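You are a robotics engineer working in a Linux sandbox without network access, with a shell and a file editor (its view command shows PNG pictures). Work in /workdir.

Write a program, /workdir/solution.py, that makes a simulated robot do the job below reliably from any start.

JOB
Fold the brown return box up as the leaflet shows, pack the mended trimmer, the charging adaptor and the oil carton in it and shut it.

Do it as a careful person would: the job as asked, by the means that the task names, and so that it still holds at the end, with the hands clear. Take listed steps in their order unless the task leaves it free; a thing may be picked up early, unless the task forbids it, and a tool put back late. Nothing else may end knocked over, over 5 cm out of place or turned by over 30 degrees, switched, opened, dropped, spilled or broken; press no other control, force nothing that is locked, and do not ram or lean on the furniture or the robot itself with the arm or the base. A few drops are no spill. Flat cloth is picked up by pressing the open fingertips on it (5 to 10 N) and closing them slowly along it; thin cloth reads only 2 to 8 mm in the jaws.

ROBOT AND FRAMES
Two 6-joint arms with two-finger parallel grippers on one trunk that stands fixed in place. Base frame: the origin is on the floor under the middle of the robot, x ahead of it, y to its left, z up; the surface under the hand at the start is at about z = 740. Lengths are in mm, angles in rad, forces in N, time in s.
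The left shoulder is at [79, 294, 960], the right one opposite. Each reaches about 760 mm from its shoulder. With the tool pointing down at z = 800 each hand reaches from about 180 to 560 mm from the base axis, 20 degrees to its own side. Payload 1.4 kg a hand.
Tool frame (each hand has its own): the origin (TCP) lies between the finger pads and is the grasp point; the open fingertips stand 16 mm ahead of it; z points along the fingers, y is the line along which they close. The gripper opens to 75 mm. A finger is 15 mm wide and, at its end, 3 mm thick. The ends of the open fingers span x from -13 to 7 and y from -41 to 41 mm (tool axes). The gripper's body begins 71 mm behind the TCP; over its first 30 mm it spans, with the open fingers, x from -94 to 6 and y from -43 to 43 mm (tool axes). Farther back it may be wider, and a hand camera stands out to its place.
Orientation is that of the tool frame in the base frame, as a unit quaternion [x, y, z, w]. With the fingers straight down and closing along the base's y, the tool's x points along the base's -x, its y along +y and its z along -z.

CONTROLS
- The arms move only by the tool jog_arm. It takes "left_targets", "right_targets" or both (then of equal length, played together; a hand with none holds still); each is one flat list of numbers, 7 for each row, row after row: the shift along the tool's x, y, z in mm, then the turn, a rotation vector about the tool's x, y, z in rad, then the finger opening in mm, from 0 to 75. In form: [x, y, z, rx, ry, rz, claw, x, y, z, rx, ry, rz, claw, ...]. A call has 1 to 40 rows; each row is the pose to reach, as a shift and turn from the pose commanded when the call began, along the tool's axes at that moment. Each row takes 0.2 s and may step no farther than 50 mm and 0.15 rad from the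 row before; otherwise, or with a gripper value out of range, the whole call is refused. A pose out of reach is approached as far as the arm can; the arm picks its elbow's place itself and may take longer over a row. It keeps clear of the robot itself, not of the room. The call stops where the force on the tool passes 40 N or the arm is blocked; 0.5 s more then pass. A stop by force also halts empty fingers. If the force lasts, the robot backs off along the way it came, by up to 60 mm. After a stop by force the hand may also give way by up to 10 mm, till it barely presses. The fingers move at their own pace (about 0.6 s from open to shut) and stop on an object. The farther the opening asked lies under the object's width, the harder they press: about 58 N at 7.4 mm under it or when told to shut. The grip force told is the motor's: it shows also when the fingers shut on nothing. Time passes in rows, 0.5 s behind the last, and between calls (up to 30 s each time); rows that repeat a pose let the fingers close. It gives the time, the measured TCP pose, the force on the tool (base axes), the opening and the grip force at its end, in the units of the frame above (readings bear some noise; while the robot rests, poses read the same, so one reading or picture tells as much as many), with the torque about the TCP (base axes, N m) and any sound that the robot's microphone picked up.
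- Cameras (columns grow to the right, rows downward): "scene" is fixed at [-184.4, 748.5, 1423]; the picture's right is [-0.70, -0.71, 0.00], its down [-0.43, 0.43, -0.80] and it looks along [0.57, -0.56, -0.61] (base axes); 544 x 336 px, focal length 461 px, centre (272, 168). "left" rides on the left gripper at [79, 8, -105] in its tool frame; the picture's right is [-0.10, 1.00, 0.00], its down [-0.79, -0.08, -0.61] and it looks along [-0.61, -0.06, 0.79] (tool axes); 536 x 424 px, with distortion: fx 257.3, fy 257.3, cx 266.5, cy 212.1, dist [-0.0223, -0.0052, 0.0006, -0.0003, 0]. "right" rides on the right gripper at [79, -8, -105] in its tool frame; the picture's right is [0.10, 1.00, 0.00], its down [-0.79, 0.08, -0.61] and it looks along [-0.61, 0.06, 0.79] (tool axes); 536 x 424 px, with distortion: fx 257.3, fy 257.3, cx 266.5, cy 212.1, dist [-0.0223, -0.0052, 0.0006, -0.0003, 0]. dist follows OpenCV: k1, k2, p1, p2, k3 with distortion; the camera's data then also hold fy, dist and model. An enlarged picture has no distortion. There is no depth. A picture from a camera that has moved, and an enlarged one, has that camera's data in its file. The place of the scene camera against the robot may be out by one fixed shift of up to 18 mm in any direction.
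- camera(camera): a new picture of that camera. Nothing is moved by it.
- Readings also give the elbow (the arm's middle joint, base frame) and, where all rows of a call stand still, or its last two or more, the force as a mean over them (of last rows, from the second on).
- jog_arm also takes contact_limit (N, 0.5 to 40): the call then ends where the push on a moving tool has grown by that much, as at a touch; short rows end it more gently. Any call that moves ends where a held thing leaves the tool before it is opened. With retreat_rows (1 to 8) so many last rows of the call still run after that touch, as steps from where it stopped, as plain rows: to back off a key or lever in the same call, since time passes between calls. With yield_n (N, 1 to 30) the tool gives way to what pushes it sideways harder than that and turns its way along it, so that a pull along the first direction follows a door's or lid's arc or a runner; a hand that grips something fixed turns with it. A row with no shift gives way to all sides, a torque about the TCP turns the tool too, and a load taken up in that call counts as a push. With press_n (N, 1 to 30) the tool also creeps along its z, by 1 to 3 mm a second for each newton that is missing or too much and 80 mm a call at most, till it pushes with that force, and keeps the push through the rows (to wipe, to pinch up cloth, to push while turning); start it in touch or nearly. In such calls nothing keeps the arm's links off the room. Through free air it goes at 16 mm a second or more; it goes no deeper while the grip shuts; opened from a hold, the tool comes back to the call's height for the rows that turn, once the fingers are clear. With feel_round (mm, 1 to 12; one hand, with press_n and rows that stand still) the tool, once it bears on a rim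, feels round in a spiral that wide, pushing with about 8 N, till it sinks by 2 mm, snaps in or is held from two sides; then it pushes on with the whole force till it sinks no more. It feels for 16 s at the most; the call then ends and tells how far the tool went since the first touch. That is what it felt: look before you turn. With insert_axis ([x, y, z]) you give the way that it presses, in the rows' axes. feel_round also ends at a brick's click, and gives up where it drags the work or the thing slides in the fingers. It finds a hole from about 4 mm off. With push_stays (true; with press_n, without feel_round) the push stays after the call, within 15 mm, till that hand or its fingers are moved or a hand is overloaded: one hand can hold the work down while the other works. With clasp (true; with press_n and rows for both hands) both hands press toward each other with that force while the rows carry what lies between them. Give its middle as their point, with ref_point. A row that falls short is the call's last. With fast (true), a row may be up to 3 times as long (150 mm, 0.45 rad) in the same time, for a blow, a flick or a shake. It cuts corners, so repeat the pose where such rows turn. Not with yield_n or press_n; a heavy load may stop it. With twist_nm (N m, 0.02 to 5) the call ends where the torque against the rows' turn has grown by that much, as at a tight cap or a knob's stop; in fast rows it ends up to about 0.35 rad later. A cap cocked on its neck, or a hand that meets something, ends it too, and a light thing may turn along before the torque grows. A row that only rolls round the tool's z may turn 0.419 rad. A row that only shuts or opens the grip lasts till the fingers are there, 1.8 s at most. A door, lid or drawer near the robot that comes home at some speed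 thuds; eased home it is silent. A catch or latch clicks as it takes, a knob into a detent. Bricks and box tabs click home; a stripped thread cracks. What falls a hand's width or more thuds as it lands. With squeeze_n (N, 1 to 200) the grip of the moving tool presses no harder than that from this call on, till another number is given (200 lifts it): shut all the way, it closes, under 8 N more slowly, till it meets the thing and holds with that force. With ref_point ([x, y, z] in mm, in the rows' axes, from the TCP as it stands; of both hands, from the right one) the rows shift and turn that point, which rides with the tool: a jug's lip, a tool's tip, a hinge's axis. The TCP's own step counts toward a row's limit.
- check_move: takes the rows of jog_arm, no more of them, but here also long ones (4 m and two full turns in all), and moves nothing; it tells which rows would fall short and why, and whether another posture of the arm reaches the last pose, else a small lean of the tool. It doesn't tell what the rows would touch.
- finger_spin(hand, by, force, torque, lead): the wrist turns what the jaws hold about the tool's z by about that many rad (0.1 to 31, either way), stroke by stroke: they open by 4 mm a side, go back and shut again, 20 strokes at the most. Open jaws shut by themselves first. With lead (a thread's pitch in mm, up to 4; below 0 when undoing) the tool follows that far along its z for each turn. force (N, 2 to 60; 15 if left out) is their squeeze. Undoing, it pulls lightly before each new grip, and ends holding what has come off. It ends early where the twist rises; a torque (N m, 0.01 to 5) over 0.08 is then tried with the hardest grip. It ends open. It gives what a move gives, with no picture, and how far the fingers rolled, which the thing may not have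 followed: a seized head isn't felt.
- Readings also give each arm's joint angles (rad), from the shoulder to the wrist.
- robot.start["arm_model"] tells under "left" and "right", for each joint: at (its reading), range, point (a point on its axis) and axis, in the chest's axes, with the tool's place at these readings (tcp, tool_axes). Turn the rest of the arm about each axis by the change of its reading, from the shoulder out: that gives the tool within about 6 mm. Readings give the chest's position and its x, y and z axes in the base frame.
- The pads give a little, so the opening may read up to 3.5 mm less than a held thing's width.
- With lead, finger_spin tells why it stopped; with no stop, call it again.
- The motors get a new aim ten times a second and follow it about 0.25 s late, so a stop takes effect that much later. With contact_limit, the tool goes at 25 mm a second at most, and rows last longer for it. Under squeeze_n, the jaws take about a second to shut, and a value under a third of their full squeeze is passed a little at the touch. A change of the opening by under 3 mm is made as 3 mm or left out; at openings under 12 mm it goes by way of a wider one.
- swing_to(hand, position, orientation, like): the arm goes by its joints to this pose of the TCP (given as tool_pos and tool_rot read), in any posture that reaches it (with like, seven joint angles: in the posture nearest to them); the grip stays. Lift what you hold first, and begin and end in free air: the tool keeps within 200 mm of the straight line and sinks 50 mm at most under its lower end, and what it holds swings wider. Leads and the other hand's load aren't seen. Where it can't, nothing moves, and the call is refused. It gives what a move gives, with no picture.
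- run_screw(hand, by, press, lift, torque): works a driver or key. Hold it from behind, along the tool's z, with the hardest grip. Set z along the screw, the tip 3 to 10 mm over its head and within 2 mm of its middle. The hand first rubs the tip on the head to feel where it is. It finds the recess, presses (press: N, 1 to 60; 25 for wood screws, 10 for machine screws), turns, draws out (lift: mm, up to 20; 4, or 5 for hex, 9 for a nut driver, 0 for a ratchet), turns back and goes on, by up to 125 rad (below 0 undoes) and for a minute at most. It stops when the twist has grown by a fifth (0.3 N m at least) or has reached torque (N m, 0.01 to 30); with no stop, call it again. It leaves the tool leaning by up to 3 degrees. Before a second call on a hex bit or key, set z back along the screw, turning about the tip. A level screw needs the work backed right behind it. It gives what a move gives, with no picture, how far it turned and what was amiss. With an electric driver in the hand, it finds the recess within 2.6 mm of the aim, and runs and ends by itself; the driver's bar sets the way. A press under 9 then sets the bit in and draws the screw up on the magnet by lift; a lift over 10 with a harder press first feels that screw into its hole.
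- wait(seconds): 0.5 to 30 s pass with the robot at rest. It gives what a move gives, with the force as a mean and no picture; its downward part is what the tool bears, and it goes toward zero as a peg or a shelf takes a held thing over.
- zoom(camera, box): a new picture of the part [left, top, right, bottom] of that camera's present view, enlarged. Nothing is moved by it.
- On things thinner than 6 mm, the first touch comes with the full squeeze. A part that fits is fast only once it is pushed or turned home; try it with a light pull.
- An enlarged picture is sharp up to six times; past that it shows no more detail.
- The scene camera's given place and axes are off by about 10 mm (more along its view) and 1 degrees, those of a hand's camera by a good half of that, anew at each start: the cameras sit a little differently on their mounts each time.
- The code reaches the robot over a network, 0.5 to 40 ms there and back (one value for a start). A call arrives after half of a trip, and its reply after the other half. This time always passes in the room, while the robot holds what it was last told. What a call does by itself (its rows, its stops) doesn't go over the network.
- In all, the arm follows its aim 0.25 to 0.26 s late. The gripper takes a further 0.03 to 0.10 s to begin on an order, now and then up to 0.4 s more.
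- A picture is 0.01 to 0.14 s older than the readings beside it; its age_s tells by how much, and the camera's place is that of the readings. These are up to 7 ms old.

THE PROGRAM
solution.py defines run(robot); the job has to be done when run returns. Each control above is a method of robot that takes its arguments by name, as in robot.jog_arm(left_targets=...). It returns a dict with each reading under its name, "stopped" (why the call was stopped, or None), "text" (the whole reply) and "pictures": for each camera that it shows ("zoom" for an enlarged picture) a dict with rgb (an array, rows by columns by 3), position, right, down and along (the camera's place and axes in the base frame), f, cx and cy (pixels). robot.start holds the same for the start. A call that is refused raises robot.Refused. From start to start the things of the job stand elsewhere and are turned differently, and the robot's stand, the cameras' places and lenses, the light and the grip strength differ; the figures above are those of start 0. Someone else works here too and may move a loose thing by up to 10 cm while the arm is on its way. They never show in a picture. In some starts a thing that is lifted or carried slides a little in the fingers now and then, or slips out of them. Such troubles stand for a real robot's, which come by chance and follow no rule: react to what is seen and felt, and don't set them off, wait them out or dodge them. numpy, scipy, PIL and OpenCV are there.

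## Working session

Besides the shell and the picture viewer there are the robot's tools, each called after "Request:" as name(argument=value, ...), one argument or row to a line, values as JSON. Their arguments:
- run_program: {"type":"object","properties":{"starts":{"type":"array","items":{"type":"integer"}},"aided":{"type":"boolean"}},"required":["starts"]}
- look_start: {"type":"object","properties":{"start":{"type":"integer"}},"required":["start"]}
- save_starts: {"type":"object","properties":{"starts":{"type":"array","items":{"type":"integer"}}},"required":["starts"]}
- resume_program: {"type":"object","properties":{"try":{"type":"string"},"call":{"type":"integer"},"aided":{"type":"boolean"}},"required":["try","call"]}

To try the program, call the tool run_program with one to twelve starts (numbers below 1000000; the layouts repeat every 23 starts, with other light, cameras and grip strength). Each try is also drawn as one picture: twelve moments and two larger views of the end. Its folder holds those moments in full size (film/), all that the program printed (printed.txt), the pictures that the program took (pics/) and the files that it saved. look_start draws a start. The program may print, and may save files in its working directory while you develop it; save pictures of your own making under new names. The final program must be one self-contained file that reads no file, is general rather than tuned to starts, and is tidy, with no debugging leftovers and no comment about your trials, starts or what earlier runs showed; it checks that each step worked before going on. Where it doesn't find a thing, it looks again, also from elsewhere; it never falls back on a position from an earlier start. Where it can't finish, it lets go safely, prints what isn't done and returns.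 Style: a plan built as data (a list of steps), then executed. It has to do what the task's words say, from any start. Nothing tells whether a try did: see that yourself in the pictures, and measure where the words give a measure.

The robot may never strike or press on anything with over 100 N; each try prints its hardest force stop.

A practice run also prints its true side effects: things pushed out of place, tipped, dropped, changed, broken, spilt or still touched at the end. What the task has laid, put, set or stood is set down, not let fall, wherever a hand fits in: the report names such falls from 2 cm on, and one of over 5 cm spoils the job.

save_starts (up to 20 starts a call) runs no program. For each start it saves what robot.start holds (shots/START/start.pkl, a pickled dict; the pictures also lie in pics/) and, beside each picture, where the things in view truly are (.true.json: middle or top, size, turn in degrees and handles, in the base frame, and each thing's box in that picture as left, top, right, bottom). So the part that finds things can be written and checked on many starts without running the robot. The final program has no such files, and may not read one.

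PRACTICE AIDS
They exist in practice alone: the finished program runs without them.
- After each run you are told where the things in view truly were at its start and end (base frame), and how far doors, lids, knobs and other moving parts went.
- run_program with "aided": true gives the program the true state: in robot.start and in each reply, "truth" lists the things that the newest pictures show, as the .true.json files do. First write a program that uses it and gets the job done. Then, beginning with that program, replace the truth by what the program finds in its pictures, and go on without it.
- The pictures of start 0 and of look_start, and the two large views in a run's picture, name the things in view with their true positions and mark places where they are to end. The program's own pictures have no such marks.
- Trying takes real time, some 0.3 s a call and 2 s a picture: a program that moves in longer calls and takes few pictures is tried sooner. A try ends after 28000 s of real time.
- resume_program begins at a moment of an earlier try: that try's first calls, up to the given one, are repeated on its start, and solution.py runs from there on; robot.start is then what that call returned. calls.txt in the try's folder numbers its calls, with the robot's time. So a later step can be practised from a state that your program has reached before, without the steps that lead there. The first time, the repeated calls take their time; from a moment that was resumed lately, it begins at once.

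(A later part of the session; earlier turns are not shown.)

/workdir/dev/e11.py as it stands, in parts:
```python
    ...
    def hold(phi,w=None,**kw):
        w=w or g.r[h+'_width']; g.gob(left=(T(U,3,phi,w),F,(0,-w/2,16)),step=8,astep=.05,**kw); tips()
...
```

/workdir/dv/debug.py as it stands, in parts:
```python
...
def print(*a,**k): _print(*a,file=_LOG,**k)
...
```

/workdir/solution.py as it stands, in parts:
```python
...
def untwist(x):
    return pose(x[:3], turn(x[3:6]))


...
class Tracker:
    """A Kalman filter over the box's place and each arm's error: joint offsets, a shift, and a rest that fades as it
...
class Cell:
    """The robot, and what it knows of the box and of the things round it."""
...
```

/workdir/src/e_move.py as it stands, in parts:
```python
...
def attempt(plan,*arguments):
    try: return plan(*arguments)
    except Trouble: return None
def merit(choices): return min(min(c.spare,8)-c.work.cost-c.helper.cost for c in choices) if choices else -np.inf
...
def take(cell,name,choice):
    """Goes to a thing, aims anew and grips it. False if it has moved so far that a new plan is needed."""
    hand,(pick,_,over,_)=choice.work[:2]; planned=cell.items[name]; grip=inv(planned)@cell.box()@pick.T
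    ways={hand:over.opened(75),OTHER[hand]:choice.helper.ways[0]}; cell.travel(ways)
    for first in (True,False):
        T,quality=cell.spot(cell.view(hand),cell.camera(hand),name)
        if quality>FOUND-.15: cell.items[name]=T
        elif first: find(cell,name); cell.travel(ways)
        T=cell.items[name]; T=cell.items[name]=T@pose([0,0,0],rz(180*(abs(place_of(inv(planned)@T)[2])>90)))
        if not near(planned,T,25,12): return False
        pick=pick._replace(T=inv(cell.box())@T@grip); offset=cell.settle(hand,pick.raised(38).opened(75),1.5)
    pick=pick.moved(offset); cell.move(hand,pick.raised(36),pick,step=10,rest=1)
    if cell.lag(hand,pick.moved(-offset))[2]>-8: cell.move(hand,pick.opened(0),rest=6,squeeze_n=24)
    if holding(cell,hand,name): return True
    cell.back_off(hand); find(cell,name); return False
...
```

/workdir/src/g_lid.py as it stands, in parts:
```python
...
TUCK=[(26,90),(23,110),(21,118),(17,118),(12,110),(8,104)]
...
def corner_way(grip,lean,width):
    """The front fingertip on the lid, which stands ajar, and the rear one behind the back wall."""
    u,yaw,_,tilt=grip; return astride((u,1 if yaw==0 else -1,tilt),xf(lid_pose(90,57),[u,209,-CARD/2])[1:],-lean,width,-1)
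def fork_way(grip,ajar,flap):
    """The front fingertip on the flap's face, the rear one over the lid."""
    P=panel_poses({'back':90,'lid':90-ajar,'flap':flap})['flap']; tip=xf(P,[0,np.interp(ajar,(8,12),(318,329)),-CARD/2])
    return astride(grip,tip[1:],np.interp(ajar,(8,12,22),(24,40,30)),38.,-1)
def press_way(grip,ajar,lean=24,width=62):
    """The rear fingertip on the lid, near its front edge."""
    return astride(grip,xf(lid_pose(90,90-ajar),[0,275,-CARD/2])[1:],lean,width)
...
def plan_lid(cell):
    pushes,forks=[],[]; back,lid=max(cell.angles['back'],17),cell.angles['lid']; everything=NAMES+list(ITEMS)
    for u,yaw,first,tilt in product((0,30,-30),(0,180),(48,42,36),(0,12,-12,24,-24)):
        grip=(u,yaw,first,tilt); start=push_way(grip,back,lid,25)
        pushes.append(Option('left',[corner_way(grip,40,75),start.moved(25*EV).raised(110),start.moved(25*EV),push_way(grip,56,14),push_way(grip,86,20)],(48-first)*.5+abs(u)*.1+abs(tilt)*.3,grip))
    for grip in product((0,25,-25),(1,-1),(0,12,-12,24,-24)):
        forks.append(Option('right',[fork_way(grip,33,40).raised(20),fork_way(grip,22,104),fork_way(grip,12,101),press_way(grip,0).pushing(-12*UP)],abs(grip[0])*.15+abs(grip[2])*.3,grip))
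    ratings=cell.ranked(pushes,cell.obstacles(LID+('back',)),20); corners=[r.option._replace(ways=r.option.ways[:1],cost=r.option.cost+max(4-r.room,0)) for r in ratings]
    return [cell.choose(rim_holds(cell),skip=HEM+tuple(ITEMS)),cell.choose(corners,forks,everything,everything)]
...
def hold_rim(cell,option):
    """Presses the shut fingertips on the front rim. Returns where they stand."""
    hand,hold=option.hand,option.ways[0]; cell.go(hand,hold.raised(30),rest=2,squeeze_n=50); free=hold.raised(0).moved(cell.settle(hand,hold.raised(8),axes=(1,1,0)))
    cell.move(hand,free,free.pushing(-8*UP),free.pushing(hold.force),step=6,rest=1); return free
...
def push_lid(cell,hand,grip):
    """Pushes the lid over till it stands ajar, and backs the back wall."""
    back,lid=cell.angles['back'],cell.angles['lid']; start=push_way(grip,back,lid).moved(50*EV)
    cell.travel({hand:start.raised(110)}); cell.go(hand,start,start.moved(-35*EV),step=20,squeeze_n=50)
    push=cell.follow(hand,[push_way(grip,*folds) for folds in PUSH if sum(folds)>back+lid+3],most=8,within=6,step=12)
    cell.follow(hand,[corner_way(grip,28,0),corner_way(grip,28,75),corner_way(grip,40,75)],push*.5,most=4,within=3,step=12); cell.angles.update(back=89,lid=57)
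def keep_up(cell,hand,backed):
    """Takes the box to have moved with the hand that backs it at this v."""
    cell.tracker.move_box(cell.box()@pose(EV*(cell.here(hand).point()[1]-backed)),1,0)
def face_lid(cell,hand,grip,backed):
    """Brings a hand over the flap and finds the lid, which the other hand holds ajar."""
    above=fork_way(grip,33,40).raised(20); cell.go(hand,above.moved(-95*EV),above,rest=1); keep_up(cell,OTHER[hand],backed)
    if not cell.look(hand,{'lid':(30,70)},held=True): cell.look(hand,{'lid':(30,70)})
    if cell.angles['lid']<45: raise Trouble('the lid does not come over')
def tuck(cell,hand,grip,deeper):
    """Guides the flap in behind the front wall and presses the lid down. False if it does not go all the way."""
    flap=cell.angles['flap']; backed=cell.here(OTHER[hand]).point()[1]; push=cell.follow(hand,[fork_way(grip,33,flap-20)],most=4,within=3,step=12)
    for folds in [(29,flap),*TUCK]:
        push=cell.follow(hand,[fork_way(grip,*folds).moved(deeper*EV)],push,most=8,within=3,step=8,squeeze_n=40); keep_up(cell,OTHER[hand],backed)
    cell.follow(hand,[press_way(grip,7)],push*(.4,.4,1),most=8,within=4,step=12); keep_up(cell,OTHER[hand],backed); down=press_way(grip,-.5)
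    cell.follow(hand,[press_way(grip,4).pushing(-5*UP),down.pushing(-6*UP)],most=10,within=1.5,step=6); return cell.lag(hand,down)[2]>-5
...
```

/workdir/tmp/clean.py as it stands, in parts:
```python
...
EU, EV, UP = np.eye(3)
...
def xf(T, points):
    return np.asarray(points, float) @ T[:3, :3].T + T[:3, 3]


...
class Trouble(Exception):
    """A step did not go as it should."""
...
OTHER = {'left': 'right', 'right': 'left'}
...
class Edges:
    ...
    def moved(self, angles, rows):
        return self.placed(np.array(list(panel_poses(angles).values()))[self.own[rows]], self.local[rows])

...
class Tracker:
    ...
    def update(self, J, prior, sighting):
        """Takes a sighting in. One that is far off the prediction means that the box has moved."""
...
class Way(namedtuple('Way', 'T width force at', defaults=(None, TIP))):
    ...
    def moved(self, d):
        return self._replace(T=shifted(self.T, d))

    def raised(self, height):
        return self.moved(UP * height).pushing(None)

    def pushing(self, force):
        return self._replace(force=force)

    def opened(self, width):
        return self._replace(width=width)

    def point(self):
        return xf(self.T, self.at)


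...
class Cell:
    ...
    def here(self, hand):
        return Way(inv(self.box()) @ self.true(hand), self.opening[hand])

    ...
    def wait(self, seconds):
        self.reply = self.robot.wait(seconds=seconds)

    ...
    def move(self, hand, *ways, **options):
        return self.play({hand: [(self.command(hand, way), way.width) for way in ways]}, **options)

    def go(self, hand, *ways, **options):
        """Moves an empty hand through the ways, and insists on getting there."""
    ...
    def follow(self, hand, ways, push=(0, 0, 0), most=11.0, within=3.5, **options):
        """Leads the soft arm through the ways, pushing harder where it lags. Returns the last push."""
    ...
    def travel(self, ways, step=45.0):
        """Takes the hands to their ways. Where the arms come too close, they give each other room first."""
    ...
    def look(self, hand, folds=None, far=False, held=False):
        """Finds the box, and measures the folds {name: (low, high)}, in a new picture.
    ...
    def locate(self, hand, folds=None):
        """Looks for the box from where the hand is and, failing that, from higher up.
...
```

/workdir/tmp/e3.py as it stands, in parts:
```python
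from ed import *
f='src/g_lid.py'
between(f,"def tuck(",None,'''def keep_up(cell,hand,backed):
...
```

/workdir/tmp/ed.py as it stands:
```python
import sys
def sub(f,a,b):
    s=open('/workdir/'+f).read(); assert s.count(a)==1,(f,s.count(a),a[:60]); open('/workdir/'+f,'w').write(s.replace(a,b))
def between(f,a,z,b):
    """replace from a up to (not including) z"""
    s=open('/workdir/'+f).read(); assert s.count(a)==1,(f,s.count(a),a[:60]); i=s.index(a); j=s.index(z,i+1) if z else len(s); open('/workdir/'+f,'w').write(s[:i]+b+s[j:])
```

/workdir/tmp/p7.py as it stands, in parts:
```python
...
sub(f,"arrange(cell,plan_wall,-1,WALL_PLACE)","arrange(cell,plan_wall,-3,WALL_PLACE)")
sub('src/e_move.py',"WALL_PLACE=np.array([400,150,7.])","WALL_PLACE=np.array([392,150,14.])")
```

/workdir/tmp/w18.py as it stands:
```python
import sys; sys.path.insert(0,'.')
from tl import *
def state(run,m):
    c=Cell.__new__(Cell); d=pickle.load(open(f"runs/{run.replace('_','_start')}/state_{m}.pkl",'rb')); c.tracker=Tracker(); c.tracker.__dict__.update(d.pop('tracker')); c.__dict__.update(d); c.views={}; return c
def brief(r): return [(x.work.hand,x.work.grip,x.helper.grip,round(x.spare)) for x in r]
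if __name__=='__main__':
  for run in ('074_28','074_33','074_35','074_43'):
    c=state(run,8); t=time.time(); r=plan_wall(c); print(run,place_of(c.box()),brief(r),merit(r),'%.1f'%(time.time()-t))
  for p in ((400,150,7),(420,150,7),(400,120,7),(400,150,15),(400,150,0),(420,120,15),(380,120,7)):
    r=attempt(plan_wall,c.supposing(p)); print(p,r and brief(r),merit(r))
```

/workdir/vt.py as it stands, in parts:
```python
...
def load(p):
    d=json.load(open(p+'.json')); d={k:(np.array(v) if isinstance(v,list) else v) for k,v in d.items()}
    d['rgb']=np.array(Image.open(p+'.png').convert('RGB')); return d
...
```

View /workdir/tmp/i.png

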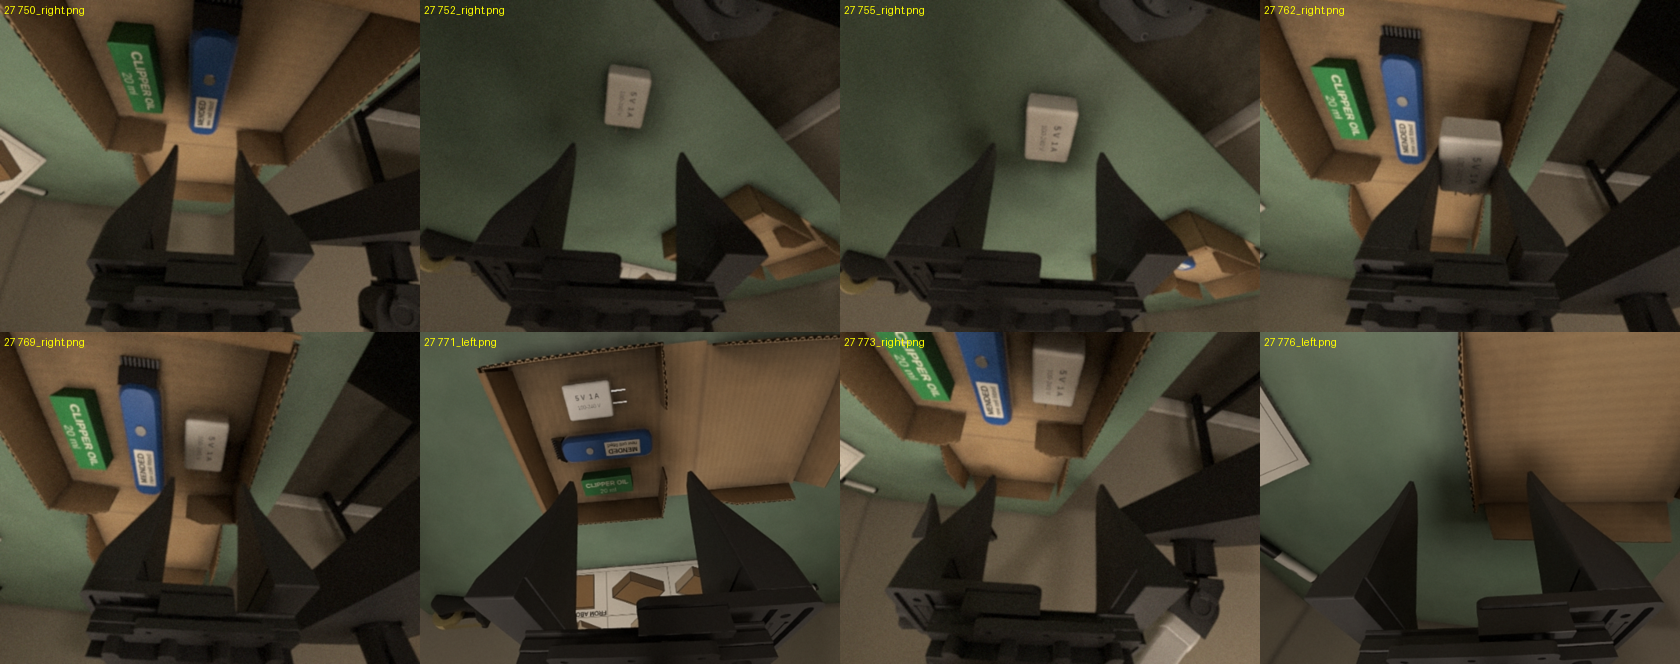

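```bash
cd /workdir; cat > tmp/e4.py <<'E'
from ed import *
f='src/g_lid.py'
sub(f,"fork_way(grip,12,101),press_way(grip,0)","fork_way(grip,12,101),press_way(grip,7,9,38),press_way(grip,0)")
between(f,"def tuck(",None,'''def press_lid(cell,hand,grip):
    down=press_way(grip,-.5); push=cell.follow(hand,[press_way(grip,3).pushing(-5*UP),down.pushing(-6*UP)],most=10,within=2,step=6)
    cell.move(hand,down.pushing(np.minimum(push,(9,9,0))-7*UP),step=6,rest=3)
def tuck(cell,hand,grip,deeper):
    """Guides the flap in behind the front wall, takes the front fingertip back over the rim and presses the lid down."""
    flap=cell.angles['flap']; backed=cell.here(OTHER[hand]).point()[1]; push=cell.follow(hand,[fork_way(grip,33,flap-20)],most=4,within=3,step=12)
    for folds in [(29,flap),*TUCK]:
        push=cell.follow(hand,[fork_way(grip,*folds).moved(deeper*EV)],push,most=8,within=3,step=8,squeeze_n=40); keep_up(cell,OTHER[hand],backed)
    release=[press_way(grip,6.5,9,38).moved(deeper*EV),press_way(grip,5,9)]
    cell.follow(hand,release,np.minimum(push*(.4,.4,1),(9,9,-2)),most=8,within=4,step=8,swivel=5); keep_up(cell,OTHER[hand],backed); press_lid(cell,hand,grip)
def draw_back(cell,hand,grip):
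    now=cell.here(hand); cell.move(hand,now,now.moved([0,-10,20]),step=6); cell.move(hand,press_way(grip,0).moved([0,-130,90]).opened(75),rest=1)
def tuck_till_in(cell,hand,grip,hold):
    """Lets go of the rim and tucks the flap in, and does so again if the lid comes back up to the other hand."""
    backed=cell.here(OTHER[hand]).point()[1]; cell.move(hand,hold,step=15); cell.go(hand,hold.raised(8),hold.moved([0,-70,10]))
    for deeper in (1,4,7,2):
        try:
            face_lid(cell,hand,grip,backed); attempt(tuck,cell,hand,grip,deeper)
        finally: draw_back(cell,hand,grip)
        cell.angles.update(back=87,lid=90,flap=58)
        if cell.look(hand,{'lid':(46,100)}) and cell.angles['lid']>77: return
        cell.angles['lid']=62; backed=cell.here(OTHER[hand]).point()[1]
def lid_swing(cell):
    """The angle by which the lid has come over from lying flat."""
    return cell.angles['back']+cell.angles['lid']
def measure_lid(cell,hand):
    cell.wait(3); cell.angles.update(back=88,lid=90,flap=70); cell.locate(hand,{'lid':(10,100),'back':(30,94)})
def shut_lid(cell):
    """Shuts the lid with its wings and its flap inside the box, and presses it home once it has been let go."""
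    if lid_swing(cell)>=SHUT: return
    rim,shut=plan_lid(cell); hand,other,corner,fork=shut.work.hand,shut.helper.hand,shut.work.grip,shut.helper.grip
    cell.travel({hand:rim.helper.ways[0],other:rim.work.ways[1].opened(75)}); cell.locate(other); hold=hold_rim(cell,rim.work)
    push_lid(cell,hand,corner); away=corner_way(corner,40,75)
    try: tuck_till_in(cell,other,fork,hold)
    finally:
        cell.move(hand,away.moved(20*EV),away.moved([0,60,60])); measure_lid(cell,other)
    for _ in range(2):
        if lid_swing(cell)<TUCKED: break
        cell.go(other,press_way(fork,14).raised(12)); cell.follow(other,[press_way(fork,10)],most=4,step=12); attempt(press_lid,cell,other,fork)
        draw_back(cell,other,fork); measure_lid(cell,other)
        if lid_swing(cell)>=SHUT: return
    cell.angles.update(back=53,lid=52,flap=55); raise Trouble('the lid does not stay shut')
''')
sub(f,"TUCK=[","TUCKED,SHUT=152.,174.\nTUCK=[")
sub('src/e_move.py',"cell.move(hand,pick.opened(0),rest=6,squeeze_n=24)","cell.move(hand,pick.opened(0),rest=6,squeeze_n=24 if 'carton' in name else 38)")
E
PYTHONPATH=tmp python3 tmp/e4.py; python3 fmt.py | tail -3
for s in 34 24 44 42 26 27 38 40; do echo $s $(find runs/080_start$s -printf '%TH:%TM:%.2TS\n' | sort | tail -1); done
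cat > tmp/w32.py <<'E'
import sys; sys.path.insert(0,'.'); sys.path.insert(0,'tmp')
from w18 import *
for run,m in (('078_60',17),('078_51',17),('078_54',17),('077_30',16),('077_25',16)):
    c=state(run,m); r=plan_lid(c); print(run,brief(r),round(merit(r)))
g=r[1].helper.grip
for w in (fork_way(g,12,110),fork_way(g,8,104),press_way(g,6.5,9,38),press_way(g,5,9),press_way(g,3),press_way(g,-.5),press_way(g,14).raised(12)):
    print([xf(w.T,(1.5,s*w.width/2,16))[1:].round() for s in (1,-1)])
E
python3 tmp/w32.py
```

```text
3058 lines; too long: []
unused: ['run']
34 01:42:23
24 01:40:08
44 01:37:57
42 01:41:55
26 01:43:46
27 01:40:20
38 01:41:34
40 01:46:49
078_60 [('right', (-30, 1, 0, 27), None, 25), ('left', (0, 0, 48, 24), (0, 1, 0), 25)] 1
078_51 [('right', (-30, 1, 0, 27), None, 25), ('left', (0, 0, 48, 12), (0, 1, 12), 25)] 1
078_54 [('right', (-30, 1, 0, 27), None, 25), ('left', (0, 0, 48, 12), (0, 1, 12), 25)] 1
077_30 [('right', (-30, 1, 0, 27), None, 25), ('left', (0, 0, 48, 12), (0, 1, 0), 25)] 4
077_25 [('right', (-30, 1, 0, 27), None, 25), ('left', (0, 0, 42, 12), (0, 1, 12), 25)] -2
[array([-42.,  84.]), array([-71.,  59.])]
[array([-40.,  74.]), array([-75.,  59.])]
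[array([-50.,  70.]), array([-87.,  64.])]
[array([-50.,  67.]), array([-111.,   57.])]
[array([-51.,  62.]), array([-108.,   37.])]
[array([-51.,  53.]), array([-108.,   28.])]
[array([-47., 100.]), array([-103.,   75.])]
```

```bash
cd /workdir; cp solution.py bak/clean_081.py; cp -r src bak/src_081; cat > tmp/w33.py <<'E'
import sys,pickle,numpy as np
sys.path.insert(0,'.'); import solution as S
from scipy.spatial.transform import Rotation
d=pickle.load(open('runs/078_start60/state_17.pkl','rb'))
class R:
    Refused=KeyboardInterrupt; n=0
    def jog_arm(m,**k):
        m.n+=1; r=dict(c.reply,stopped=None,text='')
        for h in S.HANDS:
            if h+'_targets' in k:
                rows=np.reshape(k[h+'_targets'],(-1,7)); x=rows[-1]; T=c.commanded[h]@S.untwist(np.r_[x[:3],np.degrees(x[3:6])])
                r[h+'_tool_pos']=T[:3,3]; r[h+'_tool_rot']=Rotation.from_matrix(T[:3,:3]).as_quat(); r[h+'_width']=x[6]
        return r
    def wait(m,**k): return c.reply
c=S.Cell.__new__(S.Cell); c.tracker=S.Tracker(); c.tracker.__dict__.update(d.pop('tracker')); c.__dict__.update(d); c.views={}; c.robot=R()
seq=[55,62,60,92]
def look(hand,folds=None,far=False,held=False):
    if folds and 'lid' in folds: c.angles['lid']=seq.pop(0) if seq else 92
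    print('look',hand,folds,c.angles['lid'],c.robot.n); return True
c.look=look; S.shut_lid(c); print('done',c.robot.n,S.lid_swing(c))
E
timeout 40 python3 tmp/w33.py
```

```text
look right None 0.0 1
look right {'lid': (30, 70)} 55 23
look right {'lid': (46, 100)} 62 41
look right {'lid': (30, 70)} 60 43
look right {'lid': (46, 100)} 92 61
look right {'lid': (10, 100), 'back': (30, 94)} 92 62
look right {'lid': (10, 100), 'back': (30, 94)} 92 71
done 71 180
```

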